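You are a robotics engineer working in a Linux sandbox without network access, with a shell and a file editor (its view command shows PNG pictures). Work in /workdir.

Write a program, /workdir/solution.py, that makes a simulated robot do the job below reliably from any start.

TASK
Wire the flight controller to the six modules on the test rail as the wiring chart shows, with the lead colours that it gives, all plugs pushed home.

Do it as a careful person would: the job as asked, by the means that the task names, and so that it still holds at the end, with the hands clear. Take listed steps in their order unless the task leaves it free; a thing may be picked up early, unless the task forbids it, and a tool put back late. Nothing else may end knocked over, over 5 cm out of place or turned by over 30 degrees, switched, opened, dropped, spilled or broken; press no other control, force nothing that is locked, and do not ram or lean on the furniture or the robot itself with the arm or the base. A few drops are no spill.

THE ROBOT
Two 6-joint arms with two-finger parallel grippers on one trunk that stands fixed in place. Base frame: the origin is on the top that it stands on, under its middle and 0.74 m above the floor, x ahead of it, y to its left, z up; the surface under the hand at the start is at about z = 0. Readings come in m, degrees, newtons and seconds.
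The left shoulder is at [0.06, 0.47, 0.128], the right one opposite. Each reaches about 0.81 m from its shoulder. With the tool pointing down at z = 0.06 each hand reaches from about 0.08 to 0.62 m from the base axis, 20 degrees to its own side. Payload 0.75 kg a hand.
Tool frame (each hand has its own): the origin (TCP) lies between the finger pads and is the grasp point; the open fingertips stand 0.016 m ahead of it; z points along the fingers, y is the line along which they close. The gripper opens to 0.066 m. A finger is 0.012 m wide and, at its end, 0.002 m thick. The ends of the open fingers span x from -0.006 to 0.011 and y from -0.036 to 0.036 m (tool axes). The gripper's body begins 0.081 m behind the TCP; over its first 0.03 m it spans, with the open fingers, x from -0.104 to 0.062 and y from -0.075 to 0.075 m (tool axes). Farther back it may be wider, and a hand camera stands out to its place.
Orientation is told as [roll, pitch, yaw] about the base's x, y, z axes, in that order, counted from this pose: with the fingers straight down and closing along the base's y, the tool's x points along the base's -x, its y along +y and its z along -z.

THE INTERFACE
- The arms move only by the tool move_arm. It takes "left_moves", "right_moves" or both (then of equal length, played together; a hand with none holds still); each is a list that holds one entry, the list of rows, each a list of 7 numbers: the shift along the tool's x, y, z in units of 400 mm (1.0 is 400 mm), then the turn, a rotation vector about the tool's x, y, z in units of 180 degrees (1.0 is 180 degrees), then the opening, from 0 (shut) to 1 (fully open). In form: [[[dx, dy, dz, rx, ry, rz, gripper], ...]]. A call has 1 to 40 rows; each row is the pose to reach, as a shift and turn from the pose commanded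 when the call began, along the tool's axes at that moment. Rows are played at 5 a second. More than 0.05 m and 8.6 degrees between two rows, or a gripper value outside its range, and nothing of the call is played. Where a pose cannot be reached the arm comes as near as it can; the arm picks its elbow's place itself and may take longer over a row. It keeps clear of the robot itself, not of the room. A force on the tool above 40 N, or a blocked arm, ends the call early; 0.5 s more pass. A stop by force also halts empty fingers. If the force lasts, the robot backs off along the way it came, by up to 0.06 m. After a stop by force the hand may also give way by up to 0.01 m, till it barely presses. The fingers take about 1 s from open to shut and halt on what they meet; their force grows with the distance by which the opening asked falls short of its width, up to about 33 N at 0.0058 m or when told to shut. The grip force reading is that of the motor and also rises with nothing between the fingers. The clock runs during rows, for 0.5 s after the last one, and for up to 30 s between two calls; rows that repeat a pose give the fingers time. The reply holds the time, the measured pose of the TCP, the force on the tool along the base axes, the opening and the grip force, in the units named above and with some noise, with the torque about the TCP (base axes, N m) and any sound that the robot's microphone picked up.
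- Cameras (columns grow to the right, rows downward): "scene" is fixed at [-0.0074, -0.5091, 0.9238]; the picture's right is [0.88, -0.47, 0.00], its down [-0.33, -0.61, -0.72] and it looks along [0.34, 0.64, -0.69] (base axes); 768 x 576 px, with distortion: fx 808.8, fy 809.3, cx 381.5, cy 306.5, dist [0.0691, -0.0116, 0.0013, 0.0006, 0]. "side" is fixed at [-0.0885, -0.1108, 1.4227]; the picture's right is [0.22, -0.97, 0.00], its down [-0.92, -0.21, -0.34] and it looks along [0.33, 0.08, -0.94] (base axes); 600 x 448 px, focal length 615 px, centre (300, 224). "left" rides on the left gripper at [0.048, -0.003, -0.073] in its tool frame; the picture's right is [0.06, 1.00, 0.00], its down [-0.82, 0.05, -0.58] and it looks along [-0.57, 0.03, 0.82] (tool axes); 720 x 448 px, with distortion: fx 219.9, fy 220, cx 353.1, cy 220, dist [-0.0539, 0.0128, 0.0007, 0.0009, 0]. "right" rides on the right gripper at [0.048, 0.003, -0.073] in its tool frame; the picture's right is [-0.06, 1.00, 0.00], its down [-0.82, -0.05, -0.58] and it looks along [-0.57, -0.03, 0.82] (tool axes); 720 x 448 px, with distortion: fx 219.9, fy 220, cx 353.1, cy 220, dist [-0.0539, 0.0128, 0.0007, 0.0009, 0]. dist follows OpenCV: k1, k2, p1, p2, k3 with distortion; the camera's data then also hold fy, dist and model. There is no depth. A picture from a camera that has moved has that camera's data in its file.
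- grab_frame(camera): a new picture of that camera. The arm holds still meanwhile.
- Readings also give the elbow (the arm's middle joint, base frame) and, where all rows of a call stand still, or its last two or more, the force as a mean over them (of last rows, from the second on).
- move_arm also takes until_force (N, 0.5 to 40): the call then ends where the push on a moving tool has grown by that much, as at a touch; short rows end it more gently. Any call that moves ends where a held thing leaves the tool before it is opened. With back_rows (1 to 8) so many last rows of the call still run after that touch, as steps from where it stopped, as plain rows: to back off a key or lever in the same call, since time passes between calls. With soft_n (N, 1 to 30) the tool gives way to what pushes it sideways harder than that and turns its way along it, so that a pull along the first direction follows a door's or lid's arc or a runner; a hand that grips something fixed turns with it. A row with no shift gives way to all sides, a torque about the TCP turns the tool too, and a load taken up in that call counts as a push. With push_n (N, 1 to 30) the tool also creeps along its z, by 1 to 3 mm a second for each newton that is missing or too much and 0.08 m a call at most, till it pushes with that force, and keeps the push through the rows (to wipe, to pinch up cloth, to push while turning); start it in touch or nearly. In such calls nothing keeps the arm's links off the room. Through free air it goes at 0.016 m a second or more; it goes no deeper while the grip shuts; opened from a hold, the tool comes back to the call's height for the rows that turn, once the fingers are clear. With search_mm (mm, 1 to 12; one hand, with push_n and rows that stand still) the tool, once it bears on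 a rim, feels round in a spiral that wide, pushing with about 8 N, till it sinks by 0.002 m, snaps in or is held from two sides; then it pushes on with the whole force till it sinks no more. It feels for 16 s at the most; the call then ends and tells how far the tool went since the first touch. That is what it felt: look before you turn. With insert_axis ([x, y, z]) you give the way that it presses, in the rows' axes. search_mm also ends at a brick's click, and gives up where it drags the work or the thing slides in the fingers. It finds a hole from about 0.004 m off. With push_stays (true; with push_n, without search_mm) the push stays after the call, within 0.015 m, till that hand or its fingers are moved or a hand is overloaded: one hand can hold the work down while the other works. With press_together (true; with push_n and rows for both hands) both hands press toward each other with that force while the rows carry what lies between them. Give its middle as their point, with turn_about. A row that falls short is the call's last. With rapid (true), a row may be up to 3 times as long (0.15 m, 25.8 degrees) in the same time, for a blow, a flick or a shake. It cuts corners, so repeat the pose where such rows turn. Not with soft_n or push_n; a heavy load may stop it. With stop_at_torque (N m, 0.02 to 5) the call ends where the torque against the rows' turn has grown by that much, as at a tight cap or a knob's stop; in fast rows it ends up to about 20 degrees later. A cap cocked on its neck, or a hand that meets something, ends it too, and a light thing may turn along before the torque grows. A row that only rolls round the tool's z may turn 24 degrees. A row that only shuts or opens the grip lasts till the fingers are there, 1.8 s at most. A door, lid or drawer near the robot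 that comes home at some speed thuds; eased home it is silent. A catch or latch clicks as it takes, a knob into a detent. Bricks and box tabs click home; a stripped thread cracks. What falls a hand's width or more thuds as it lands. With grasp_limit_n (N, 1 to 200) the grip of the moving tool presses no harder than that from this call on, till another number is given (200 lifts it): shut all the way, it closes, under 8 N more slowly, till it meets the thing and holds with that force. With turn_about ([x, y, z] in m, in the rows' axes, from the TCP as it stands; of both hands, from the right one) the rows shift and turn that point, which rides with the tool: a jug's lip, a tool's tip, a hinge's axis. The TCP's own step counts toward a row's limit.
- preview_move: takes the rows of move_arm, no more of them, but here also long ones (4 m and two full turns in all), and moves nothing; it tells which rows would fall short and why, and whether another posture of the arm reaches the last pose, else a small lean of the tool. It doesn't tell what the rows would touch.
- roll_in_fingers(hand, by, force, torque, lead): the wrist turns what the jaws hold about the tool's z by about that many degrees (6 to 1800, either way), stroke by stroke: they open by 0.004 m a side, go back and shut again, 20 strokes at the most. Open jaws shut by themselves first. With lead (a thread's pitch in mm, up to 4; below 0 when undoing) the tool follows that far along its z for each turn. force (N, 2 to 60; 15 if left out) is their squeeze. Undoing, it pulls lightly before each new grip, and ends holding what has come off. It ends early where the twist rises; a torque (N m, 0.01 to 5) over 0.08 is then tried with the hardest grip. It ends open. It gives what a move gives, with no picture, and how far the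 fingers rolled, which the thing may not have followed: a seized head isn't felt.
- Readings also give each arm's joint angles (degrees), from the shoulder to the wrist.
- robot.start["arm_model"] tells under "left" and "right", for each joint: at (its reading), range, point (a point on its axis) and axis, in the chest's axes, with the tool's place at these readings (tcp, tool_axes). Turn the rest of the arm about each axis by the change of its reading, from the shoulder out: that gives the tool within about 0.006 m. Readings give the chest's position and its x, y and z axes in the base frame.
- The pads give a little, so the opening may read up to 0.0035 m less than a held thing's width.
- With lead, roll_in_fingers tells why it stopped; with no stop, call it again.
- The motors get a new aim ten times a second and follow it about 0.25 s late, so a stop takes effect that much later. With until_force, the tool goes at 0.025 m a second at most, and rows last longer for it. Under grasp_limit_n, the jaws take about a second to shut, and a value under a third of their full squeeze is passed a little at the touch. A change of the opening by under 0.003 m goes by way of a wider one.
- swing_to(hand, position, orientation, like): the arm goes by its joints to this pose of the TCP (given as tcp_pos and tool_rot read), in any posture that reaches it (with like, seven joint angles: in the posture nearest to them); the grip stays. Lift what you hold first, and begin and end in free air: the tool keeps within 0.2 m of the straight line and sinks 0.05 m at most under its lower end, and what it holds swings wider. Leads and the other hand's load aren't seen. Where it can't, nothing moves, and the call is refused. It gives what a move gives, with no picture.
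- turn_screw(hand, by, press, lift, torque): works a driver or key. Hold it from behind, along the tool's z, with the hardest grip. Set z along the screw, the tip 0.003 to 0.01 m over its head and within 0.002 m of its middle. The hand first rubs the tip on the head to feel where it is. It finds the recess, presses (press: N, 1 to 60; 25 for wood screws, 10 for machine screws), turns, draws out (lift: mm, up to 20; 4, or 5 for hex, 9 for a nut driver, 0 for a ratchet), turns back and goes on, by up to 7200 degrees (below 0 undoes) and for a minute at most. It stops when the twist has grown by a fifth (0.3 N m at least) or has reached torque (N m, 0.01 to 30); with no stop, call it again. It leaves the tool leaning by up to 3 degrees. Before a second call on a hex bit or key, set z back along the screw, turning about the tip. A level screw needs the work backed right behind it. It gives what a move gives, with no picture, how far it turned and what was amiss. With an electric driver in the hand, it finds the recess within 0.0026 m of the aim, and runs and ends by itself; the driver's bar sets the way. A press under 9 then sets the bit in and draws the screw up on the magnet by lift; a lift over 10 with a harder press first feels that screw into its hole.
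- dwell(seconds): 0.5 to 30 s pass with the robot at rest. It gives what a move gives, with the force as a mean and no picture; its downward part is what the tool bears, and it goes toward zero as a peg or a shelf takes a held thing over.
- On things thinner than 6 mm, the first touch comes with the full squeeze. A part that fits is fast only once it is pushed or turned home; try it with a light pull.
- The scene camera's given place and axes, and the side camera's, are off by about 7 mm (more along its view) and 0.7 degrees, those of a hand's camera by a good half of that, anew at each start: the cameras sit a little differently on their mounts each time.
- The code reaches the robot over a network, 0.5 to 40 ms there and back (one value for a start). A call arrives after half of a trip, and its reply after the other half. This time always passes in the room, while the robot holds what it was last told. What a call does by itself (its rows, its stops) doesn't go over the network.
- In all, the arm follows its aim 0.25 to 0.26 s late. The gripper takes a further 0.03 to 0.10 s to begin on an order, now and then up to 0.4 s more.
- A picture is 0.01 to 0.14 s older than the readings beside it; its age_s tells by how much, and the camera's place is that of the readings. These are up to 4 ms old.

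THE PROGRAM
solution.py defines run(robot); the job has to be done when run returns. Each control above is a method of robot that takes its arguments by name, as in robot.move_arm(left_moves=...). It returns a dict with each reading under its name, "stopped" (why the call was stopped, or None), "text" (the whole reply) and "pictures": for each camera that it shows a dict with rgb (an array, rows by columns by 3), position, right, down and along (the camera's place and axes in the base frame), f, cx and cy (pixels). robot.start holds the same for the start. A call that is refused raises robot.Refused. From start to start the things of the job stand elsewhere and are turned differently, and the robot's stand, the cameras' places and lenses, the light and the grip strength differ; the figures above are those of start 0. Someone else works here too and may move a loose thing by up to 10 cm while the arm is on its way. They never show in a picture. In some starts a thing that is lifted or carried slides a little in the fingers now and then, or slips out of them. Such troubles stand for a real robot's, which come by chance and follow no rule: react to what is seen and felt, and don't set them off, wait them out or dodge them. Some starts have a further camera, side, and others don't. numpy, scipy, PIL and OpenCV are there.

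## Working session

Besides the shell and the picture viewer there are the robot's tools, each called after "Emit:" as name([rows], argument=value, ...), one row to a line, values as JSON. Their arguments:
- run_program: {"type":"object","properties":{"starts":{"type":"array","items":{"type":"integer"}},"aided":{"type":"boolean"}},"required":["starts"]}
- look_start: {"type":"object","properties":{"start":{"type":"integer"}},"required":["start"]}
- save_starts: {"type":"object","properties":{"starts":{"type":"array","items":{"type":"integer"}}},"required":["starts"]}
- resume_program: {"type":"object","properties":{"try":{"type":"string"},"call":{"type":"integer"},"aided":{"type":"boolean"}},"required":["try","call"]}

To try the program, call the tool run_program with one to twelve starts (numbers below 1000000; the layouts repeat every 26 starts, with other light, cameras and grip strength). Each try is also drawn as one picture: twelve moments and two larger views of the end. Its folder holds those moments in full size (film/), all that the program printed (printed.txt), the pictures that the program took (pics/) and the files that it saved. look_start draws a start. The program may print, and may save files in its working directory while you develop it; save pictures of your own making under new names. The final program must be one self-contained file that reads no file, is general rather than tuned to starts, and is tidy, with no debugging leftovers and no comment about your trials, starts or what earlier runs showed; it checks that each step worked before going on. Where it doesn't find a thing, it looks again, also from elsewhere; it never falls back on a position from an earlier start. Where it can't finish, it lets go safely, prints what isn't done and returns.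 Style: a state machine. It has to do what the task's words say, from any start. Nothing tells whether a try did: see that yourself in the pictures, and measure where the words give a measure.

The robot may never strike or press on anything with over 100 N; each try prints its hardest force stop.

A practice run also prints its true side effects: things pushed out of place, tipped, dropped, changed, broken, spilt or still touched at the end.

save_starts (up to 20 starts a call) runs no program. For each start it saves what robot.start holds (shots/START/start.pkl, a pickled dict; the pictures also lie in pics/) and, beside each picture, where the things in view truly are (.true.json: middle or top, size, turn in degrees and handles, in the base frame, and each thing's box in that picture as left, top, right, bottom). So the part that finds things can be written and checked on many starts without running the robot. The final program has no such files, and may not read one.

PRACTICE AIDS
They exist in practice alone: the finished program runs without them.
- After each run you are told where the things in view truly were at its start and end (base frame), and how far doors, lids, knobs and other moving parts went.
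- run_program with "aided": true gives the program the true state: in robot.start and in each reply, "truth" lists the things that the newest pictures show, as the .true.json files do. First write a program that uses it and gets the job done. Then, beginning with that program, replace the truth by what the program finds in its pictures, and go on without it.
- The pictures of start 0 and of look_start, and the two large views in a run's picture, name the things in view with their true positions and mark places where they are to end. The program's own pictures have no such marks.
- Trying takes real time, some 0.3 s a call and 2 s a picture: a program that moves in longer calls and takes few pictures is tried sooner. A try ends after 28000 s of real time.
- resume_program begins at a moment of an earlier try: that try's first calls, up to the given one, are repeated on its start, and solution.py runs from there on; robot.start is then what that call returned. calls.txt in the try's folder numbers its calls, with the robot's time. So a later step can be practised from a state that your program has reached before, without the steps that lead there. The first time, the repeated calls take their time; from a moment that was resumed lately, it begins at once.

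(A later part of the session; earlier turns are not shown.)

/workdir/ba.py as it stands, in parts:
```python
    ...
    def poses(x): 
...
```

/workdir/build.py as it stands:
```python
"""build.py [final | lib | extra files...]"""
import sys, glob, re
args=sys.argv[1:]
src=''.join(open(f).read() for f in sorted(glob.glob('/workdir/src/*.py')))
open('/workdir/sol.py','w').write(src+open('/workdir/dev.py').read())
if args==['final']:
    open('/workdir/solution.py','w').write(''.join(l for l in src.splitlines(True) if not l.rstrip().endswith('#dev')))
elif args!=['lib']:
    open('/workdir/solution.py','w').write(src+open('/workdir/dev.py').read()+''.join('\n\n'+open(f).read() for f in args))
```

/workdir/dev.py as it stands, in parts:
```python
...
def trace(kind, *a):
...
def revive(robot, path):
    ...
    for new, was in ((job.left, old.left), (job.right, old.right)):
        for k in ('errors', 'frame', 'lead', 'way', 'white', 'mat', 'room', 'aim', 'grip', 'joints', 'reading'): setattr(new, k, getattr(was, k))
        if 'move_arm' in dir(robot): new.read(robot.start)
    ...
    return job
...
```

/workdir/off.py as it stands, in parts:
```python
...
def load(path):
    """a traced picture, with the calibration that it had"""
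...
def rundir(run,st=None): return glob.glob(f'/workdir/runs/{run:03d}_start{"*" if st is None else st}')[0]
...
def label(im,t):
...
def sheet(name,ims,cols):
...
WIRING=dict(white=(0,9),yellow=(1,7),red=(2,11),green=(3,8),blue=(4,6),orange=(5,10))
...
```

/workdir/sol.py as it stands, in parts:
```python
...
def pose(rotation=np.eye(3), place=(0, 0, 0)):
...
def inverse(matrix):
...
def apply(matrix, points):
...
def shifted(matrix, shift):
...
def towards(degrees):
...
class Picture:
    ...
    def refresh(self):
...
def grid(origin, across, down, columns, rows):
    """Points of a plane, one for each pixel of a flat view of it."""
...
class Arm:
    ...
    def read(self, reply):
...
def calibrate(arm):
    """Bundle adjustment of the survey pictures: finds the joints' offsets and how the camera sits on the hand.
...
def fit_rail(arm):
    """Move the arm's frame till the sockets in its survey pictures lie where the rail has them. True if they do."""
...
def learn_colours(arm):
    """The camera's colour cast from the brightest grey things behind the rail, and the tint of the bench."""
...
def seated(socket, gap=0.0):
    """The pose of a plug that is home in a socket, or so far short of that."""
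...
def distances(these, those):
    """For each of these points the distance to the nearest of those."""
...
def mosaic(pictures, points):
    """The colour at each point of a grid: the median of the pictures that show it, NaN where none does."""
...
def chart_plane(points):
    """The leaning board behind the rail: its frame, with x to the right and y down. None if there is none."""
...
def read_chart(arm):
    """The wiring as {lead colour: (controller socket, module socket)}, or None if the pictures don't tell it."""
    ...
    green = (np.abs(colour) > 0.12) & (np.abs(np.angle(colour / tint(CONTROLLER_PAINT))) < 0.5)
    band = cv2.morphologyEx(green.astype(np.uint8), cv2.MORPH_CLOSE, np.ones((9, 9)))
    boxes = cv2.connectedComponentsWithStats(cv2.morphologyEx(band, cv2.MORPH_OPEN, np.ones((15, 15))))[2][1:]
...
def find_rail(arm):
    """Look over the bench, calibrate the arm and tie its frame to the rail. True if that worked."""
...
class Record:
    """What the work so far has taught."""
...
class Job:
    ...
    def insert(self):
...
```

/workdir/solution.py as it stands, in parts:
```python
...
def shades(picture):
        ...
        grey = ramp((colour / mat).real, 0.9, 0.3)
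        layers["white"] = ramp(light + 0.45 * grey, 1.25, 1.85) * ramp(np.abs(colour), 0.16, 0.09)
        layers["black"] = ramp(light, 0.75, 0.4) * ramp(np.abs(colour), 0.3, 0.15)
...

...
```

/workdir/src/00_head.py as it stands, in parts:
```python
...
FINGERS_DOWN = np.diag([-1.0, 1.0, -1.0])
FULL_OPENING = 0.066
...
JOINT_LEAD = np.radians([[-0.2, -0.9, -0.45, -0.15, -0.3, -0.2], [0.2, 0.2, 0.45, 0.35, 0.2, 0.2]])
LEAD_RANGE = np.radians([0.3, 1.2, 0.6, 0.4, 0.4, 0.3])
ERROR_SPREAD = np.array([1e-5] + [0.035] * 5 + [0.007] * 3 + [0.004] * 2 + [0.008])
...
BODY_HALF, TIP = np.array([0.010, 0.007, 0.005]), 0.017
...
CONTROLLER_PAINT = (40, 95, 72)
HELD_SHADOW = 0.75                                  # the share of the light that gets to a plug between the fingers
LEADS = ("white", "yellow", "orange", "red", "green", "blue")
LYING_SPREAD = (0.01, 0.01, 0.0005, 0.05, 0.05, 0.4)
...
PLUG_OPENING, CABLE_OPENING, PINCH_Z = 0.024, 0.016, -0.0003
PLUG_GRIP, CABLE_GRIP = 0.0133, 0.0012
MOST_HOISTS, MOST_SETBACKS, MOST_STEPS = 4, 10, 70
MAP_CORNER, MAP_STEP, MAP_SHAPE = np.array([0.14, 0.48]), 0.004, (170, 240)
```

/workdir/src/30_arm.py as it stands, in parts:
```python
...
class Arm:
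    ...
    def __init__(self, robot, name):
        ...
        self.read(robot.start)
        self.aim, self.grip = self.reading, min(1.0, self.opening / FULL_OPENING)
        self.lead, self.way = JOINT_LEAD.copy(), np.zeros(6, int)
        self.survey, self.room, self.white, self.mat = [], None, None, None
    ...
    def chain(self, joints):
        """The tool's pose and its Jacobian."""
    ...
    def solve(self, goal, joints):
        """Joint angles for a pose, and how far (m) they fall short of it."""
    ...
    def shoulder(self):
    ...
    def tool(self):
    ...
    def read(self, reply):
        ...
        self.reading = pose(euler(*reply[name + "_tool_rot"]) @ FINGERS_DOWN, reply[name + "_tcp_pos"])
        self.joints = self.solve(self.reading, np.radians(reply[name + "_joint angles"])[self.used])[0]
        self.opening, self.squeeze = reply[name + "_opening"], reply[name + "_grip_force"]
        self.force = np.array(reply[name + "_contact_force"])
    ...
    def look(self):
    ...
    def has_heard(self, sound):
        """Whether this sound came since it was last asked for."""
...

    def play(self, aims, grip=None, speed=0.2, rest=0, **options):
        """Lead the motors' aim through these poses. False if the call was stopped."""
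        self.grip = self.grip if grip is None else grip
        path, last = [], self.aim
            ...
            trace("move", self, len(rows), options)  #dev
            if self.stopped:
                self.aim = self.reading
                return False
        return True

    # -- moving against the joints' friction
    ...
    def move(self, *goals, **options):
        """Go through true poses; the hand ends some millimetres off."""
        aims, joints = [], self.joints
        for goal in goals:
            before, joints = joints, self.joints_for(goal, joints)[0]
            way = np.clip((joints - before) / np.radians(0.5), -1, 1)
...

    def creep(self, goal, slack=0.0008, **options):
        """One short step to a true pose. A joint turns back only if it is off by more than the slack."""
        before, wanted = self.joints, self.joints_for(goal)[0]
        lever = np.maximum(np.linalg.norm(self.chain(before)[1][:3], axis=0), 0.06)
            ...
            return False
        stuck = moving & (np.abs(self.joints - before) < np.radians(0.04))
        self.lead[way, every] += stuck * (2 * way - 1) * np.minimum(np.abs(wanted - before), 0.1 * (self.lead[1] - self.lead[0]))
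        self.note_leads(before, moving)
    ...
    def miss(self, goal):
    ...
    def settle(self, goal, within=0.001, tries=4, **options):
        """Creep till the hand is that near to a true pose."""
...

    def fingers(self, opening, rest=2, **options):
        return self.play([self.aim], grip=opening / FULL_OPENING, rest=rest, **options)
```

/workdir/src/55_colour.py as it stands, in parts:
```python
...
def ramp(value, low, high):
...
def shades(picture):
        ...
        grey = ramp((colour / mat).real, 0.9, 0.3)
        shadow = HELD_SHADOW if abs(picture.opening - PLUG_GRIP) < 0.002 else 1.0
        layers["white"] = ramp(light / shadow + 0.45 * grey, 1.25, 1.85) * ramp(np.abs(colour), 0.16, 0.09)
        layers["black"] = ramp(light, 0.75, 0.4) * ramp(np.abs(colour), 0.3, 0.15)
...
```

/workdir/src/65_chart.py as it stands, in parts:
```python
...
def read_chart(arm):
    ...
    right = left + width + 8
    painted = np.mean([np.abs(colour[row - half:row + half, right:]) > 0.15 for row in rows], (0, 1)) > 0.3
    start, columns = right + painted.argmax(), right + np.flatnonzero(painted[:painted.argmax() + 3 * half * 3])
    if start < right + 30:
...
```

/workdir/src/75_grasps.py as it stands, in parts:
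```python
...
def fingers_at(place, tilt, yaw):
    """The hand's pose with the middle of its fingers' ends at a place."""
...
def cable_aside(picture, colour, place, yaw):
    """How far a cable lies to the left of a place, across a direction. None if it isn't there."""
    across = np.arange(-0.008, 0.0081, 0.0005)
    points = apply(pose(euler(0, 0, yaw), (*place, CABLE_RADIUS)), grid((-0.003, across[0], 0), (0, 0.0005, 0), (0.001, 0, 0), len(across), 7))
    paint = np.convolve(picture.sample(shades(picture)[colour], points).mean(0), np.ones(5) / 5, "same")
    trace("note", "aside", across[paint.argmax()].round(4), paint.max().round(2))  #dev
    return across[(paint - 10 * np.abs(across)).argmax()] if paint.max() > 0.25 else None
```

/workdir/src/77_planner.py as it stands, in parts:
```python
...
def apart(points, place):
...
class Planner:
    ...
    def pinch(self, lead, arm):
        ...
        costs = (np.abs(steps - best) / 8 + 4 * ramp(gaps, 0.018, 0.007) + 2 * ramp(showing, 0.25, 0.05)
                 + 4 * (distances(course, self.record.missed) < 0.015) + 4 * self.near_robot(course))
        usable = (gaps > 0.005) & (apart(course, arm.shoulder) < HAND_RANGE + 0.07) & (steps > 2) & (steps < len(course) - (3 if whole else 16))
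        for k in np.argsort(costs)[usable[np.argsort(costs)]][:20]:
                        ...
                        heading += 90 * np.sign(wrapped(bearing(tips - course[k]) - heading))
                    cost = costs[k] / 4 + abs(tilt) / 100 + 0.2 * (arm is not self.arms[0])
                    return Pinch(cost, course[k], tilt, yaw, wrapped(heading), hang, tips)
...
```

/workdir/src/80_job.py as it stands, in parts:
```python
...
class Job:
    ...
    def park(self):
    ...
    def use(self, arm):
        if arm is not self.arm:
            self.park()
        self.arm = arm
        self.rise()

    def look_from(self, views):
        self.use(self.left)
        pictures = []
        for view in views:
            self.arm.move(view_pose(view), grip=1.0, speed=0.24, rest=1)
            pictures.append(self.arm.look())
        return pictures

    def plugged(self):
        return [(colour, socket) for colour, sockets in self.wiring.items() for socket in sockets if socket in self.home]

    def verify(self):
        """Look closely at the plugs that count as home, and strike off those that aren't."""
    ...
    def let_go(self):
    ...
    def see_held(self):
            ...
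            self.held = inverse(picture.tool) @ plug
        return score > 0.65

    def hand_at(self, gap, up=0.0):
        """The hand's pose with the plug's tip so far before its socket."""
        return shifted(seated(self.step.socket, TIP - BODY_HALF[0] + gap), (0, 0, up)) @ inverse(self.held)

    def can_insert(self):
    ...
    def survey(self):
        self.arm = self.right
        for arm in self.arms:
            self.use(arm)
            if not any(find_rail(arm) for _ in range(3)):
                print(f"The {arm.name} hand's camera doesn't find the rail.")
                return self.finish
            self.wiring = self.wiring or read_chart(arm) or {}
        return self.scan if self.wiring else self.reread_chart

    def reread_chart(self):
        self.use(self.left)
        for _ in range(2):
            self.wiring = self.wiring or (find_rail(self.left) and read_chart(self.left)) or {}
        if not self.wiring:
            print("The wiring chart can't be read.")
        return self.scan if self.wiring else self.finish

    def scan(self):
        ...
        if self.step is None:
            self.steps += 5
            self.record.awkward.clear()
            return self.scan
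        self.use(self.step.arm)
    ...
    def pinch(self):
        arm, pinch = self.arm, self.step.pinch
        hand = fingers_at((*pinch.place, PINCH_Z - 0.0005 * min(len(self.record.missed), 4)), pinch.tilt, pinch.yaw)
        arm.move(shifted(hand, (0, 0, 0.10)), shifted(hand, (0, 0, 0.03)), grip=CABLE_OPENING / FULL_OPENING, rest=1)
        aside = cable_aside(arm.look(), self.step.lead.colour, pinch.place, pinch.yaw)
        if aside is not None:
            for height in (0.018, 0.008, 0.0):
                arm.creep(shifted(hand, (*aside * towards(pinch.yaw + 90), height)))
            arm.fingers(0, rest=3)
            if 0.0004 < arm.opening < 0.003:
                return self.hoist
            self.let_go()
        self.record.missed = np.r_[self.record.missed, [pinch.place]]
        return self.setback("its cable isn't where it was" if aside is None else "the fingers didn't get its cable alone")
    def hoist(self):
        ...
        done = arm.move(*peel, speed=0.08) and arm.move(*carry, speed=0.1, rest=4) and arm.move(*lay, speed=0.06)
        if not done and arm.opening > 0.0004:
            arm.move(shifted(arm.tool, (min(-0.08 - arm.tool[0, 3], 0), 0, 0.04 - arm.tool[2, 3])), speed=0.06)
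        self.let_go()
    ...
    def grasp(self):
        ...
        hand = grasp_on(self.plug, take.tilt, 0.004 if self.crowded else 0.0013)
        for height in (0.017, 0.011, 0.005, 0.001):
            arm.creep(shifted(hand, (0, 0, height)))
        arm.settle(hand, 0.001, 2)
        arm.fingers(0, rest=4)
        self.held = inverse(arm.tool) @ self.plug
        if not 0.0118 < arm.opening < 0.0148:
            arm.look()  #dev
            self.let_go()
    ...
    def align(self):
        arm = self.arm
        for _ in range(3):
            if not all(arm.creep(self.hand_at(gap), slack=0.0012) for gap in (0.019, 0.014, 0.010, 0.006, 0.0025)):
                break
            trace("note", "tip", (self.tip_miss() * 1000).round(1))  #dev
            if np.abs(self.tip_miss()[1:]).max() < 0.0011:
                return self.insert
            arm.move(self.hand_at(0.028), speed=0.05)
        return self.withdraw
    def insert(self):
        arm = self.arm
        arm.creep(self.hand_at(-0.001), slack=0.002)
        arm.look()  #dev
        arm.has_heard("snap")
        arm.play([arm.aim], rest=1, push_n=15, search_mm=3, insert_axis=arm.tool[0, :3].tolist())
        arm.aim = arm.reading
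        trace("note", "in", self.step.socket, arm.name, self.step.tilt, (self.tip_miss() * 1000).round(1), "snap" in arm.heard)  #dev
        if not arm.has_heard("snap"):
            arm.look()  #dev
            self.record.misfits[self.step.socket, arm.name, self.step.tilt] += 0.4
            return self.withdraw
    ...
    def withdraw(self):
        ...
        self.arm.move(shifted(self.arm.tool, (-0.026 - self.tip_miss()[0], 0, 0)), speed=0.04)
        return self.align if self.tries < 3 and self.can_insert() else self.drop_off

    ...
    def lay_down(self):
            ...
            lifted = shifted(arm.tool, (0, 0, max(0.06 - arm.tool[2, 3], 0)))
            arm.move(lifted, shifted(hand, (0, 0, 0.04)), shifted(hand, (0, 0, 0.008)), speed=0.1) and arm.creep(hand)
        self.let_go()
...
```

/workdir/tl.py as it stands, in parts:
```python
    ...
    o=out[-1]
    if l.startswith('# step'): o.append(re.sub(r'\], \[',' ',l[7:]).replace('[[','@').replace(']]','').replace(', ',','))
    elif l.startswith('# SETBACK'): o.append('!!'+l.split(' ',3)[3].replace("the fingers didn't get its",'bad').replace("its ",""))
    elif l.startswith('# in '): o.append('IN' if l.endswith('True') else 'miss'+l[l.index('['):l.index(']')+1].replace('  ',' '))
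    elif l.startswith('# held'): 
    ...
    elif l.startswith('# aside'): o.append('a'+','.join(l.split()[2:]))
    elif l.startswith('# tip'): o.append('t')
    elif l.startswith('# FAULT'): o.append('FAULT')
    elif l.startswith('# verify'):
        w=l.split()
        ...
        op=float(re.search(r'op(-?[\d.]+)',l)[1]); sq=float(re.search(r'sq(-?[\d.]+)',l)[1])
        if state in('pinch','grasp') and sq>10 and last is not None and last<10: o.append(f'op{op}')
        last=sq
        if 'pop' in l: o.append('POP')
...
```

```bash
cd /workdir && python3 - <<'EOF'
s=open('src/55_colour.py').read()
s=s.replace('''        shadow = HELD_SHADOW if abs(picture.opening - PLUG_GRIP) < 0.002 else 1.0
        layers["white"] = ramp(light / shadow + 0.45 * grey, 1.25, 1.85)''','''        layers["white"] = ramp(light + 0.45 * grey, 1.25, 1.85)''')
open('src/55_colour.py','w').write(s)
s=open('src/00_head.py').read()
s=s.replace('''HELD_SHADOW = 0.75                                  # the share of the light that gets to a plug between the fingers
''','').replace('''PLUG_GRIP, CABLE_GRIP = 0.0133, 0.0012
''','''CABLE_GRIP = 0.0012                                 # the opening that is asked for a gentle hold on a cable
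''')
open('src/00_head.py','w').write(s)
EOF
python3 build.py lib; grep -h "band\|calibrate\|rail\|controller\|pair\|missed" runs/017_start{28,45,26,29}/log.txt | cut -c1-220; cat tmp/t_rail.py
```

```text
# calibrate left 8 pics 1534 obs med 0.137 dq [ 0.   -0.32  0.37 -1.07 -1.34 -0.01  0.32  0.18  0.08] [2.7 3.3 6.9]
# controller 0.8086501955986023 [ 0.47561842  0.19620069 -0.        ]
# calibrate left 17 pics 3090 obs med 0.181 dq [-0.   -0.42  0.38 -1.07 -1.39 -0.02  0.19  0.2   0.14] [2.1 3.9 6.7]
# rail left 148 seen 41 near 41 good rms [0.32 0.44] frame [ 0.4768  0.1958  0.0023  0.0005 -0.0058  0.0064]
# band [array([ 131,  152,   28,  211, 5204], dtype=int32), array([ 170,  152,   28,  211, 5280], dtype=int32)]
# calibrate right 7 pics 1056 obs med 0.142 dq [-0.    0.47  0.24 -2.39  0.34  0.64 -0.35  0.2   0.18] [-1.1  3.1  1.6]
# controller 0.6569618582725525 [ 0.48667181  0.19063446 -0.01      ]
# calibrate right 13 pics 2345 obs med 0.166 dq [-0.    0.41  0.12 -2.44  0.44  0.63 -0.37  0.2   0.18] [-1.1  3.   1.3]
# rail right 77 seen 25 near 25 good rms [0.17 0.29] frame [ 0.4774  0.1853 -0.0018  0.0012  0.0061 -0.0145]
# band [array([ 135,  153,   23,  176, 3644], dtype=int32), array([ 173,  154,   25,  206, 4425], dtype=int32)]
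# calibrate left 25 pics 5049 obs med 0.201 dq [-0.   -0.42  0.42 -1.04 -1.38 -0.01  0.16  0.2   0.14] [2.2 3.8 6.8]
# controller 0.8079054355621338 [0.47648504 0.1958972  0.002     ]
# calibrate left 34 pics 6371 obs med 0.224 dq [-0.   -0.41  0.41 -1.04 -1.39 -0.07  0.18  0.24  0.11] [1.9 3.7 6.9]
# rail left 278 seen 84 near 84 good rms [0.26 0.39] frame [ 0.4767  0.1958  0.0017  0.0003 -0.0043  0.0062]
# band [array([ 170,  151,   28,  212, 5386], dtype=int32), array([ 131,  152,   28,  210, 5176], dtype=int32)]
# calibrate left 42 pics 8120 obs med 0.209 dq [-0.   -0.42  0.42 -1.03 -1.39 -0.02  0.18  0.2   0.15] [1.9 4.  6.8]
# controller 0.8133773803710938 [0.47720081 0.19524613 0.002     ]
# calibrate left 51 pics 10087 obs med 0.211 dq [-0.   -0.43  0.44 -1.03 -1.39 -0.08  0.19  0.23  0.11] [1.8 4.1 6.8]
# rail left 407 seen 125 near 125 good rms [0.24 0.34] frame [ 0.4767  0.1957  0.0021  0.0002 -0.0052  0.0062]
# band [array([ 131,  152,   28,  211, 5272], dtype=int32), array([ 170,  152,   28,  211, 5394], dtype=int32)]
# calibrate left 8 pics 1605 obs med 0.139 dq [-0.   -0.1  -0.58 -2.41  0.81 -2.57  0.04 -0.34 -0.1 ] [-1.1 -2.  -4.3]
# controller 0.8026317358016968 [0.47605051 0.19875678 0.005     ]
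# calibrate left 17 pics 3178 obs med 0.182 dq [-0.   -0.15 -0.54 -2.43  0.79 -2.58  0.01 -0.27 -0.11] [-0.9 -2.7 -3.6]
# rail left 140 seen 47 near 47 good rms [0.35 0.41] frame [ 0.4758  0.1991  0.0059 -0.0025 -0.0126  0.013 ]
# band [array([ 100,  152,   28,  211, 5175], dtype=int32), array([ 140,  153,   27,  210, 5121], dtype=int32)]
# calibrate right 7 pics 795 obs med 0.134 dq [ 0.    0.25  0.12  1.92 -1.06  2.53  0.47 -0.19  0.04] [-4.1 -0.1 -4.6]
# controller 0.5736162066459656 [ 0.46311067  0.16571385 -0.002     ]
# calibrate right 13 pics 2213 obs med 0.200 dq [-0.   -0.12  0.27  1.82 -1.05  2.71  0.38 -0.16  0.04] [-4.6 -1.7 -5.1]
# rail right 57 seen 20 near 20 good rms [0.71 0.19] frame [ 0.4679  0.1971 -0.0031 -0.0049 -0.0004  0.0026]
# band [array([ 146,  153,   22,  157, 3088], dtype=int32)]
# calibrate left 8 pics 1221 obs med 0.127 dq [ 0.   -0.14  0.33 -1.49 -2.17  3.57  0.29  0.1  -0.15] [ 0.7 -0.9 -5.3]
# controller 0.8324121832847595 [ 0.48330662  0.19751405 -0.001     ]
# calibrate left 17 pics 2611 obs med 0.156 dq [ 0.   -0.12  0.35 -1.45 -2.22  3.48  0.33  0.13 -0.16] [-0.3 -1.4 -4.8]
# rail left 123 seen 46 near 46 good rms [0.23 0.27] frame [ 0.4799  0.1965  0.0007 -0.0011 -0.001   0.0072]
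# band [array([  107,   150,    69,   214, 14235], dtype=int32)]
# pair [0 1 3 4 5 2] [0.06 0.   0.01 0.06 0.02 0.03]
# pair [3 1 5 2 0 4] [0.05 0.03 0.03 0.01 0.1  0.12]
# calibrate right 7 pics 908 obs med 0.140 dq [-0.   -0.11  0.49 -0.53  1.16 -1.99 -0.08  0.16  0.02] [ 0.3 -0.7  2.9]
# controller 0.6359992027282715 [ 0.4809139   0.19979889 -0.013     ]
# view missed (-0.06, -0.13, 0.09, 25, 30)
# view missed (-0.1, -0.235, 0.09, 35, -25)
# calibrate right 11 pics 1631 obs med 0.191 dq [ 0.   -0.01  0.27 -0.59  1.28 -2.12 -0.17  0.09  0.02] [0.4 0.4 1.6]
# calibrate right 18 pics 3674 obs med 0.211 dq [ 0.    0.01  0.22 -0.59  1.32 -2.21 -0.19  0.04  0.16] [ 0.8 -0.8  2.5]
# controller 0.7242029905319214 [ 0.4750299   0.19509379 -0.005     ]
# calibrate right 24 pics 4741 obs med 0.226 dq [ 0.    0.05  0.22 -0.58  1.35 -2.25 -0.19  0.05  0.17] [ 1.1 -1.2  3.1]
# rail right 120 seen 43 near 43 good rms [0.41 0.43] frame [ 0.4678  0.19   -0.0008 -0.0004  0.0012 -0.0036]
# calibrate left 8 pics 962 obs med 0.113 dq [-0.   -0.13 -0.42 -2.85 -1.85  0.41  0.13  0.11  0.05] [ 1.4 -6.1  4.8]
# controller 0.8158844709396362 [0.48410645 0.20168053 0.005     ]
# calibrate left 17 pics 2237 obs med 0.157 dq [ 0.   -0.24 -0.29 -2.85 -1.93  0.46  0.1   0.11  0.08] [-0.5 -6.5  5.4]
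# rail left 131 seen 50 near 50 good rms [0.37 0.31] frame [ 0.4843  0.2006  0.0045 -0.0015 -0.0097  0.0134]
# band [array([  126,   151,    69,   214, 14614], dtype=int32)]
# calibrate right 7 pics 916 obs med 0.138 dq [-0.   -0.59  0.33 -0.9  -3.58  0.88 -0.14 -0.18 -0.06] [-3.5 -1.   2.6]
# controller 0.7253562211990356 [0.49177608 0.19381879 0.001     ]
# view missed (-0.06, -0.13, 0.09, 25, 30)
# calibrate right 12 pics 1833 obs med 0.177 dq [-0.   -0.61  0.3  -0.9  -3.53  0.93 -0.07 -0.15 -0.03] [-3.4 -2.4  3.6]
# rail right 44 seen 20 near 20 good rms [0.25 0.43] frame [ 0.4861  0.1897  0.004   0.0016 -0.007  -0.0041]
# band [array([ 126,  153,   27,  210, 4587], dtype=int32)]
# calibrate left 25 pics 3644 obs med 0.173 dq [ 0.   -0.2  -0.33 -2.85 -1.92  0.39  0.14  0.16  0.04] [-0.6 -6.5  5.4]
# controller 0.8173733353614807 [0.48665309 0.2000845  0.002     ]
# calibrate left 34 pics 4815 obs med 0.191 dq [-0.   -0.25 -0.3  -2.84 -1.94  0.33  0.09  0.18  0.01] [-0.5 -6.5  5.6]
# rail left 264 seen 102 near 102 good rms [0.37 0.37] frame [ 0.4845  0.2007  0.0045 -0.0015 -0.0097  0.013 ]
# band [array([  126,   151,    69,   214, 14283], dtype=int32)]
# calibrate left 42 pics 6228 obs med 0.189 dq [ 0.   -0.24 -0.28 -2.84 -1.94  0.27  0.1   0.21 -0.04] [-0.5 -6.5  5.6]
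# controller 0.8349162340164185 [0.4863742  0.20064038 0.003     ]
# calibrate left 51 pics 7787 obs med 0.195 dq [ 0.   -0.25 -0.25 -2.84 -1.96  0.36  0.1   0.17  0.02] [-0.4 -6.6  5.8]
# rail left 389 seen 154 near 154 good rms [0.35 0.37] frame [ 0.4843  0.2008  0.0041 -0.0012 -0.0089  0.0134]
# band [array([  126,   151,    69,   214, 14183], dtype=int32)]
# pair [0 1 3 4 5 2] [0.06 0.   0.02 0.01 0.03 0.03]
# pair [3 1 5 2 0 4] [0.07 0.05 0.02 0.07 0.03 0.08]
import sys; sys.path.insert(0,'/workdir')
from off import *
run,st,name=int(sys.argv[1]),int(sys.argv[2]),sys.argv[3]
P=[load(f) for f in sorted(glob.glob(rundir(run,st)+'/pk/*.pkl'))[:45]]
P=[p for p in P if p.arm.name==name][:13 if name=='right' else 17]
arm=P[-1].arm; arm.survey=P
for p in P: p.arm=arm; p.refresh()
t=time.time(); calibrate(arm); t=time.time(); print(fit_rail(arm),time.time()-t)
F=arm.frame
for sh,yaw in (((0.015,0.029,0.004),4),((-0.015,-0.058,-0.004),-5)):
    set_frame(arm,pose(euler(0,0,yaw),sh)@F); fit_rail(arm)
```

```bash
cd /workdir && sed -i 's/band = cv2.morphologyEx(green.astype(np.uint8), cv2.MORPH_CLOSE, np.ones((9, 9)))/band = cv2.morphologyEx(green.astype(np.uint8), cv2.MORPH_CLOSE, np.ones((9, 25)))/' src/65_chart.py && python3 build.py lib && cat > tmp/t_chart.py <<'EOF'
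import sys; sys.path.insert(0,'/workdir')
from off import *
import sol
ims=[]
for a in sys.argv[1:]:
    run,st=map(int,a.split(':'))
    P=[load(f) for f in sorted(glob.glob(rundir(run,st)+'/pk/*.pkl'))[:18]]
    arm=P[-1].arm if P[-1].arm.name=='left' else P[-2].arm
    fr=[l for l in open(rundir(run,st)+'/log.txt') if l.startswith('# rail left')]
    P=[p for p in P if p.arm.name=='left'][:17]; arm.survey=P
    for p in P: p.arm=arm; p.refresh()
    t0=sol.trace; sol.trace=lambda *a:None
    calibrate(arm); fit_rail(arm); learn_colours(arm); sol.trace=t0
    w=read_chart(arm); print(a, w==WIRING, w and '')
    board=chart_plane(apply(arm.frame,arm.room))
    flat=mosaic([p for p in P if p.pose[2,3]>0.2],apply(board,grid((-0.3,-0.4,0),(0.001,0,0),(0,0.001,0),600,390)))
    ims.append(label(np.clip(np.nan_to_num(flat),0,255).astype('u1')[90:,70:550],a))
sheet('b',ims,3)
EOF
python3 tmp/t_chart.py 17:28 17:45 17:29 17:26 17:31 17:33 14:15 14:11 14:20
```

```text
band [array([  131,   152,    67,   211, 14015], dtype=int32)]
pair [0 1 3 4 5 2] [0.06 0.01 0.02 0.01 0.06 0.04]
pair [3 1 5 2 0 4] [0.11 0.03 0.03 0.01 0.   0.13]
17:28 True 
band [array([  100,   152,    67,   211, 13995], dtype=int32)]
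pair [0 1 3 4 5 2] [0.07 0.   0.01 0.04 0.02 0.05]
pair [3 1 5 2 0 4] [0.06 0.04 0.02 0.04 0.04 0.1 ]
17:45 True 
band [array([  126,   151,    69,   214, 14732], dtype=int32)]
17:29 False None
band [array([  107,   150,    69,   214, 14706], dtype=int32)]
pair [0 1 3 4 5 2] [0.06 0.   0.01 0.06 0.02 0.03]
pair [3 1 5 2 0 4] [0.05 0.03 0.03 0.01 0.1  0.12]
17:26 True 
band [array([  141,   152,    68,   213, 14441], dtype=int32)]
pair [0 1 3 4 5 2] [0.06 0.01 0.01 0.04 0.02 0.04]
pair [3 1 5 2 0 4] [0.06 0.03 0.02 0.   0.   0.08]
17:31 True 
band [array([  113,   150,    69,   214, 14608], dtype=int32)]
pair [0 1 3 4 5 2] [0.06 0.04 0.04 0.03 0.03 0.01]
pair [3 1 5 2 0 4] [0.05 0.03 0.04 0.02 0.14 0.07]
17:33 True 
band [array([  107,   151,    68,   212, 14357], dtype=int32)]
pair [0 1 3 4 5 2] [0.06 0.02 0.   0.05 0.02 0.02]
pair [3 1 5 2 0 4] [0.04 0.04 0.   0.04 0.03 0.1 ]
14:15 True 
band [array([  130,   151,    69,   213, 14663], dtype=int32)]
pair [0 1 3 4 5 2] [0.06 0.04 0.01 0.06 0.01 0.01]
pair [3 1 5 2 0 4] [0.04 0.04 0.02 0.02 0.   0.11]
14:11 True 
band [array([  118,   151,    68,   213, 14199], dtype=int32)]
pair [0 1 3 4 5 2] [0.06 0.01 0.02 0.02 0.02 0.03]
pair [3 1 5 2 0 4] [0.04 0.03 0.   0.03 0.02 0.09]
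14:20 True 
```

View /workdir/tmp/b.png

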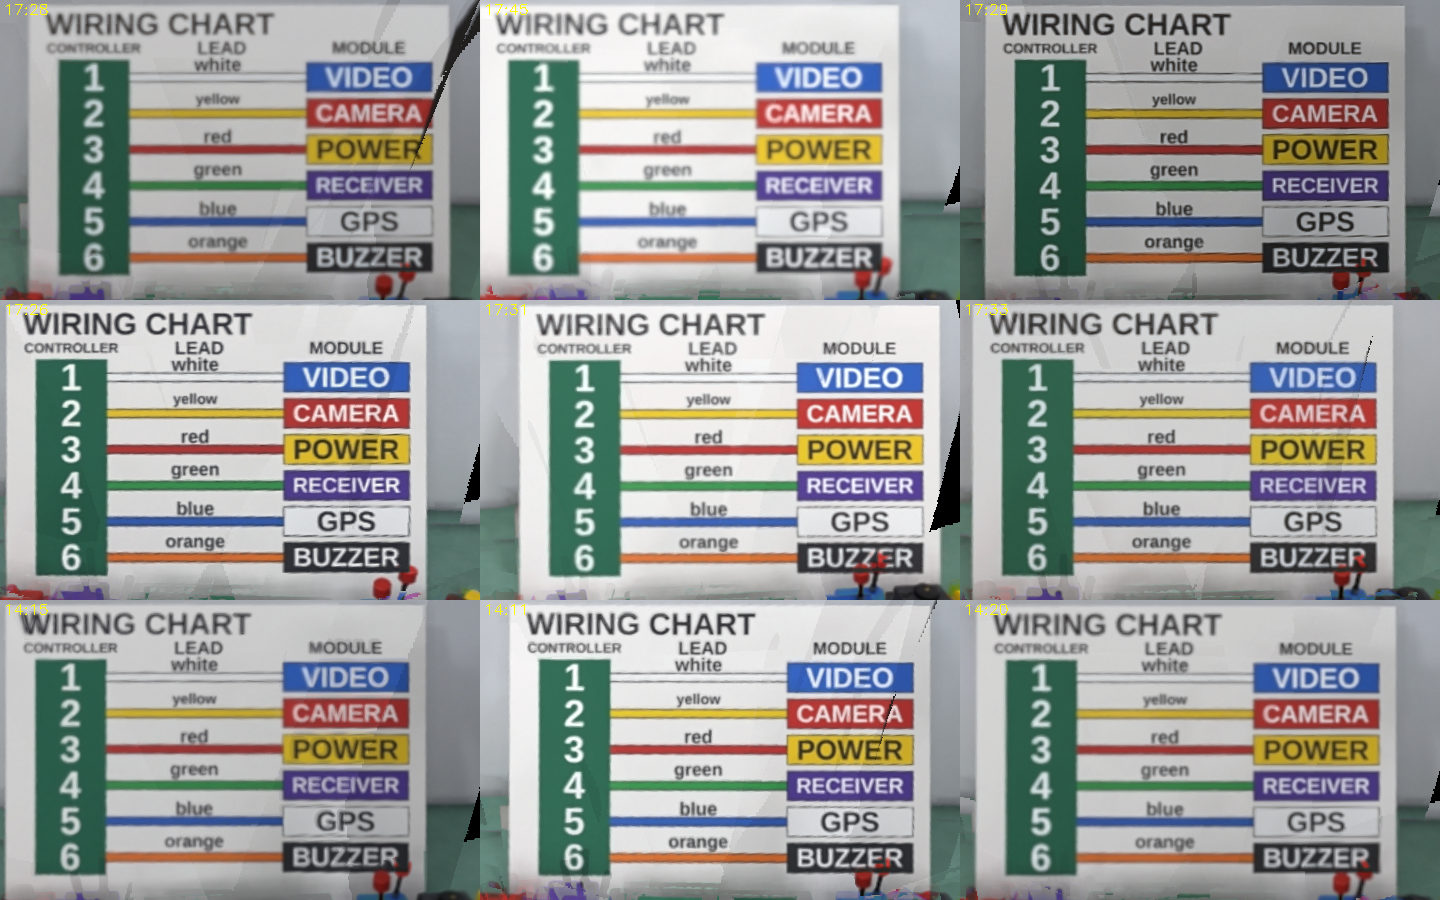

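```bash
cd /workdir && python3 - <<'EOF'
def sub(f,*pairs):
    s=open(f).read()
    for a,b in zip(pairs[::2],pairs[1::2]):
        assert s.count(a)==1,(f,a,s.count(a))
        s=s.replace(a,b)
    open(f,'w').write(s)
open('tmp/sub.py','w').write('''def sub(f,*pairs):
    s=open(f).read()
    for a,b in zip(pairs[::2],pairs[1::2]):
        assert s.count(a)==1,(f,a,s.count(a))
        s=s.replace(a,b)
    open(f,'w').write(s)
''')
sub('src/65_chart.py',
'''    painted = np.mean([np.abs(colour[row - half:row + half, right:]) > 0.15 for row in rows], (0, 1)) > 0.3
''','''    painted = np.mean(np.abs(colour[np.r_[rows - half + 2, rows + half - 2], right:]) > 0.15, 0) > 0.3
''')
sub('src/00_head.py','LEAD_RANGE = np.radians([0.3, 1.2, 0.6, 0.4, 0.4, 0.3])','LEAD_RANGE = np.radians([0.4, 1.2, 0.8, 0.8, 0.6, 0.5])')
sub('src/30_arm.py',
'''        self.joints = self.solve(self.reading, np.radians(reply[name + "_joint angles"])[self.used])[0]
''','''        self.angles = list(reply[name + "_joint angles"])
        self.joints = self.solve(self.reading, np.radians(self.angles)[self.used])[0]
''',
'''        self.aim, self.grip = self.reading, min(1.0, self.opening / FULL_OPENING)
''','''        self.aim, self.aim_known, self.grip = self.reading, False, min(1.0, self.opening / FULL_OPENING)
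''',
'''    def play(self, aims, grip=None, speed=0.2, rest=0, **options):
        """Lead the motors' aim through these poses. False if the call was stopped."""
''','''    def renew_aim(self):
        """At the start, and after a stop or a push, the robot holds an aim that it doesn't tell: give it a new one."""
        self.aim, self.aim_known = self.reading, False
        angles = Rotation.from_matrix(self.aim[:3, :3] @ FINGERS_DOWN).as_euler("xyz", degrees=True)
        try:
            self.read(self.robot.swing_to(hand=self.name, position=self.aim[:3, 3].tolist(), orientation=angles.tolist(), like=self.angles))
        except self.robot.Refused:
            trace("note", "REFUSED swing", __import__("sys").exc_info()[1])  #dev
            return
        trace("move", self, 0, {"swing": 1})  #dev
        self.aim_known = not self.stopped

    def play(self, aims, grip=None, speed=0.2, rest=0, **options):
        """Lead the motors' aim through these poses. False if the call was stopped."""
''',
'''            if self.stopped:
                self.aim = self.reading
                return False
        return True
''','''            if self.stopped or "push_n" in options:
                self.renew_aim()
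                return False
        return True
''',
'''        """Go through true poses; the hand ends some millimetres off."""
''','''        """Go through true poses; the hand ends some millimetres off."""
        if not self.aim_known:
            self.renew_aim()
''',
'''    def creep(self, goal, slack=0.0008, **options):
        """One short step to a true pose. A joint turns back only if it is off by more than the slack."""
''','''    def creep(self, goal, slack=0.0008, free=True, **options):
        """One short step to a true pose, through free air or not. A joint turns back only if it is off by more than the slack."""
''',
'''        stuck = moving & (np.abs(self.joints - before) < np.radians(0.04))
''','''        moving &= free
        stuck = moving & (np.abs(self.joints - before) < np.radians(0.04))
''',
'''    def fingers(self, opening, rest=2, **options):
        return self.play([self.aim], grip=opening / FULL_OPENING, rest=rest, **options)
''','''    def ease(self):
        """Stay, but stop pressing on what the hand touches."""
        return self.play([self.chain(self.joints + self.lead.mean(0))[0]])

    def fingers(self, opening, rest=2):
        return self.play([self.aim], grip=opening / FULL_OPENING, rest=rest)
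''')
sub('src/75_grasps.py',
'''    across = np.arange(-0.008, 0.0081, 0.0005)
''','''    across = np.arange(-0.016, 0.0161, 0.0005)
''',
'''    trace("note", "aside", across[paint.argmax()].round(4), paint.max().round(2))  #dev
    return across[(paint - 10 * np.abs(across)).argmax()] if paint.max() > 0.25 else None
''','''    best = (paint - 25 * np.abs(across)).argmax()
    trace("note", "aside", across[best].round(4), paint[best].round(2))  #dev
    return across[best] if paint[best] > 0.25 else None
''')
sub('src/77_planner.py',
'''        usable = (gaps > 0.005) & (apart(course''','''        usable = (gaps > 0.005) & (showing > 0.05) & (apart(course''',
'''+ 4 * (distances(course, self.record.missed) < 0.015) + 4''','''+ 3 * (cdist(course, self.record.missed) < 0.015).sum(1) + 4''',
'''abs(tilt) / 100 + 0.2''','''abs(tilt) / 60 + 0.2''')
sub('src/80_job.py',
'''        return score > 0.65
''','''        return score > 0.55
''',
'''        self.arm = self.right
        for arm in self.arms:
            self.use(arm)
            if not any(find_rail(arm) for _ in range(3)):
                print(f"The {arm.name} hand's camera doesn't find the rail.")
                return self.finish
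            self.wiring = self.wiring or read_chart(arm) or {}
        return self.scan if self.wiring else self.reread_chart

    def reread_chart(self):
        self.use(self.left)
        for _ in range(2):
            self.wiring = self.wiring or (find_rail(self.left) and read_chart(self.left)) or {}
        if not self.wiring:
            print("The wiring chart can't be read.")
        return self.scan if self.wiring else self.finish
''','''        self.park()
        for arm in (self.right, self.left):
            self.use(arm)
            if not any(find_rail(arm) for _ in range(3)):
                print(f"The {arm.name} hand's camera doesn't find the rail.")
                return self.finish
        return self.study_chart

    def study_chart(self):
        self.wiring = read_chart(self.left) or {}
        for _ in range(2):
            self.wiring = self.wiring or (find_rail(self.left) and read_chart(self.left)) or {}
        if not self.wiring:
            print("The wiring chart can't be read.")
        return self.scan if self.wiring else self.finish
''',
'''        hand = fingers_at((*pinch.place, PINCH_Z - 0.0005 * min(len(self.record.missed), 4)), pinch.tilt, pinch.yaw)
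        arm.move(shifted(hand, (0, 0, 0.10)), shifted(hand, (0, 0, 0.03)), grip=CABLE_OPENING / FULL_OPENING, rest=1)
        aside = cable_aside(arm.look(), self.step.lead.colour, pinch.place, pinch.yaw)
        if aside is not None:
            for height in (0.018, 0.008, 0.0):
                arm.creep(shifted(hand, (*aside * towards(pinch.yaw + 90), height)))
            arm.fingers(0, rest=3)
            if 0.0004 < arm.opening < 0.003:
                return self.hoist
            self.let_go()
''','''        place = pinch.place

        def hand(height):
            return fingers_at((*place, PINCH_Z + height), pinch.tilt, pinch.yaw)

        arm.move(hand(0.10), hand(0.03), grip=CABLE_OPENING / FULL_OPENING, rest=1)
        for height in (0.02, 0.015):
            aside = cable_aside(arm.look(), self.step.lead.colour, place, pinch.yaw)
            place = place + (aside or 0) * towards(pinch.yaw + 90)
            arm.creep(hand(height))
            if abs(aside or 0) < 0.003:
                break
        if aside is not None:
            arm.creep(hand(0.008)) and arm.creep(hand(0), free=False) and arm.ease()
            arm.fingers(CABLE_GRIP, rest=4)
            arm.look()  #dev
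            if CABLE_GRIP + 0.0005 < arm.opening < 0.0045:
                return self.hoist
            self.let_go()
''',
'''        if not done and arm.opening > 0.0004:
''','''        if not done and arm.opening > CABLE_GRIP + 0.0003:
''',
'''        for height in (0.017, 0.011, 0.005, 0.001):
            arm.creep(shifted(hand, (0, 0, height)))
        arm.settle(hand, 0.001, 2)
        arm.fingers(0, rest=4)
''','''        for height in (0.017, 0.011, 0.005, 0.001):
            arm.creep(shifted(hand, (0, 0, height)))
        if not arm.settle(hand, 0.001, 2, free=False) and np.linalg.norm(arm.miss(hand)[:3]) > 0.0045:
            arm.look()  #dev
            return self.setback("the fingers didn't get down beside its plug")
        arm.fingers(0, rest=4)
''',
'''    def hand_at(self, gap, up=0.0):
        """The hand's pose with the plug's tip so far before its socket."""
        return shifted(seated(self.step.socket, TIP - BODY_HALF[0] + gap), (0, 0, up)) @ inverse(self.held)
''','''    def allowance(self):
        """Where to aim from a socket's middle: the tip tends to sink, and to stray away from the shoulder."""
        away = seated(self.step.socket)[:3, 3] - self.arm.shoulder
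        return np.array([0, -0.0008 * away[1] / np.linalg.norm(away), 0.0003])

    def hand_at(self, gap, up=0.0):
        """The hand's pose with the plug's tip so far before its socket."""
        return shifted(seated(self.step.socket, TIP - BODY_HALF[0] + gap), self.allowance() + (0, 0, up)) @ inverse(self.held)
''',
'''        for _ in range(3):
            if not all(arm.creep(self.hand_at(gap), slack=0.0012) for gap in (0.019, 0.014, 0.010, 0.006, 0.0025)):
                break
            trace("note", "tip", (self.tip_miss() * 1000).round(1))  #dev
            if np.abs(self.tip_miss()[1:]).max() < 0.0011:
                return self.insert
''','''        for leeway in (0.0009, 0.001, 0.0011, 0.0013):
            if not all(arm.creep(self.hand_at(gap), slack=0.0012) for gap in (0.019, 0.014, 0.010, 0.0065, 0.003)):
                break
            trace("note", "tip", (self.tip_miss() * 1000).round(1))  #dev
            if np.abs(self.tip_miss() - self.allowance())[1:].max() < leeway:
                return self.insert
''',
'''        arm.creep(self.hand_at(-0.001), slack=0.002)
        arm.look()  #dev
        arm.has_heard("snap")
        arm.play([arm.aim], rest=1, push_n=15, search_mm=3, insert_axis=arm.tool[0, :3].tolist())
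        arm.aim = arm.reading
''','''        arm.has_heard("snap")
        arm.creep(self.hand_at(-0.001), slack=0.0012, free=False)
        trace("note", "touch", (self.tip_miss() * 1000).round(1))  #dev
        if np.abs(self.tip_miss()[1:]).max() < 0.0019:
            arm.play([arm.aim], rest=1, push_n=15, search_mm=3, insert_axis=arm.tool[0, :3].tolist())
''',
'''self.record.misfits[self.step.socket, arm.name, self.step.tilt] += 0.4''','''self.record.misfits[self.step.socket, arm.name, self.step.tilt] += 0.2''',
'''if self.tries < 3 and self.can_insert()''','''if self.tries < 5 and self.can_insert()''',
'''shifted(hand, (0, 0, 0.008)), speed=0.1) and arm.creep(hand)''','''shifted(hand, (0, 0, 0.008)), speed=0.1) and arm.creep(hand, free=False)''')
sub('dev.py',"for k in ('errors', 'frame', 'lead', 'way', 'white', 'mat', 'room', 'aim', 'grip', 'joints', 'reading')","for k in ('errors', 'frame', 'way', 'white', 'mat', 'room', 'grip')")
EOF
python3 build.py && python3 tmp/t_chart.py 17:28 17:45 17:29 17:26 14:15 | grep "^1"; sed -n 1,30p tmp/t_plan.py
```

```text
17:28 True 
17:45 True 
17:29 True 
17:26 True 
14:15 True 
import sys; sys.path.insert(0,'/workdir')
from off import *
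import sol
job=revive(fake(11),'runs/014_start11/state/0062_scan.pkl'); arms=(job.left,job.right)
for a,v in zip(arms,[(-0.15,0.11,0.17,-20,0),(-0.18,-0.55,0.22,0,0)]): a.joints=a.joints_for(view_pose(v),np.radians([0,10,90,0,90,0]))[0]
def mk(colour,course,plugs,home):
    L=Lead.__new__(Lead); L.colour=colour; L.sockets=sorted(WIRING[colour],key=lambda s:-SOCKET_Y[s]); L.open=[s for s in L.sockets if s not in home]
    L.plugs=plugs; L.ends=plugs+[seated(s) for s in L.sockets if s in home]; L.course=course; L.points=np.concatenate([course,*map(plug_points,L.ends)]); L.showing=np.ones(len(course)); return L
def U(colour,tip,h,w):
    r=w/2; leg=(0.34-np.pi*r)/2; s=np.arange(69)*0.005
    a=np.clip((s-leg)/r,0,np.pi); x=-0.034-np.minimum(np.minimum(s,0.34-s),leg)-r*np.sin(a); y=r*np.cos(a)
    T=pose(euler(0,0,h),(*tip,0.005))
    return mk(colour,apply(T,np.c_[x,y,0*x])[:,:2],[T@pose(place=(-TIP,k*r,0)) for k in (1,-1)],{})
def wired(colour):
    L=U(colour,(0,0),0,0.04); l,r=SOCKET_Y[L.sockets]; d=L.loop()[:,0].min()+0.027; t=np.linspace(0,1,69)
    return mk(colour,np.c_[-0.027+0.92*d*np.sin(t*np.pi)**0.8,l+(r-l)*t],[],set(L.sockets))
def pic(leads,t):
    im=np.zeros((170,230,3),'u1')+50; px=lambda p: np.round((np.array([0.03,0.345])-p[...,:2])[...,::-1]/0.003).astype('i4')
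    cv2.line(im,(20,10),(210,10),(150,150,150))
    for pl,r in posts(arms): cv2.circle(im,px(pl).tolist(),int(r/0.003),(0,0,0),-1)
    for L in leads:
        cv2.polylines(im,[px(L.course)],False,COL[L.colour],1)
        for e in L.ends: cv2.line(im,px(apply(e,(-TIP,0,0))).tolist(),px(apply(e,(0.012,0,0))).tolist(),COL[L.colour],3)
    cv2.putText(im,t,(30,165),0,0.4,(255,255,255),1); return im
sol.trace=lambda *a:None
rows=[]
for seed in range(int(sys.argv[1]),int(sys.argv[2])):
    rng=np.random.default_rng(seed)
    leads={c:U(c,(rng.uniform(-0.13,-0.015),y+rng.uniform(-0.035,0.035)),rng.uniform(-26,26),0.044) for c,y in dict(green=.24,orange=.13,blue=.04,red=-.05,white=-.14,yellow=-.23).items()}
    rec=Record(); hoists=rec.hoists; cur=None; ims=[]; log=[]; t=time.time(); tm=0
```

```bash
cd /workdir && python3 - <<'EOF'
import sys; sys.path.insert(0,'tmp')
from sub import sub
sub('src/80_job.py','arm.settle(hand, 0.001, 2, free=False)','arm.settle(hand, 0.001, 2)',
'''            self.steps += 5
            self.record.awkward.clear()
''','''            self.steps, self.record = self.steps + 10, Record()
''')
sub('tl.py',"    elif l.startswith('# tip'): o.append('t')\n","    elif l.startswith('# tip'): o.append('t')\n    elif l.startswith('# REFUSED'): o.append('REFUSED')\n",
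"if state in('pinch','grasp') and sq>10 and last is not None and last<10: o.append(f'op{op}')\n        last=sq",
"if state in('pinch','grasp') and (sq>2 or op<3) and last is not None and last>14: o.append(f'op{op}/{sq:.0f}')\n        if state=='hoist' and op<1.7 and last>=1.7: o.append(f'LOST{op}')\n        last=op",
"if l.startswith('# step'): o.append(","if l.startswith('# step'):\n        if o[-1].endswith(')'): o.pop(); o.append('W')\n        o.append('('+", ".replace(', ',','))\n",".replace(', ',',')+')')\n")
EOF
python3 build.py
```

```text
(no output)
```

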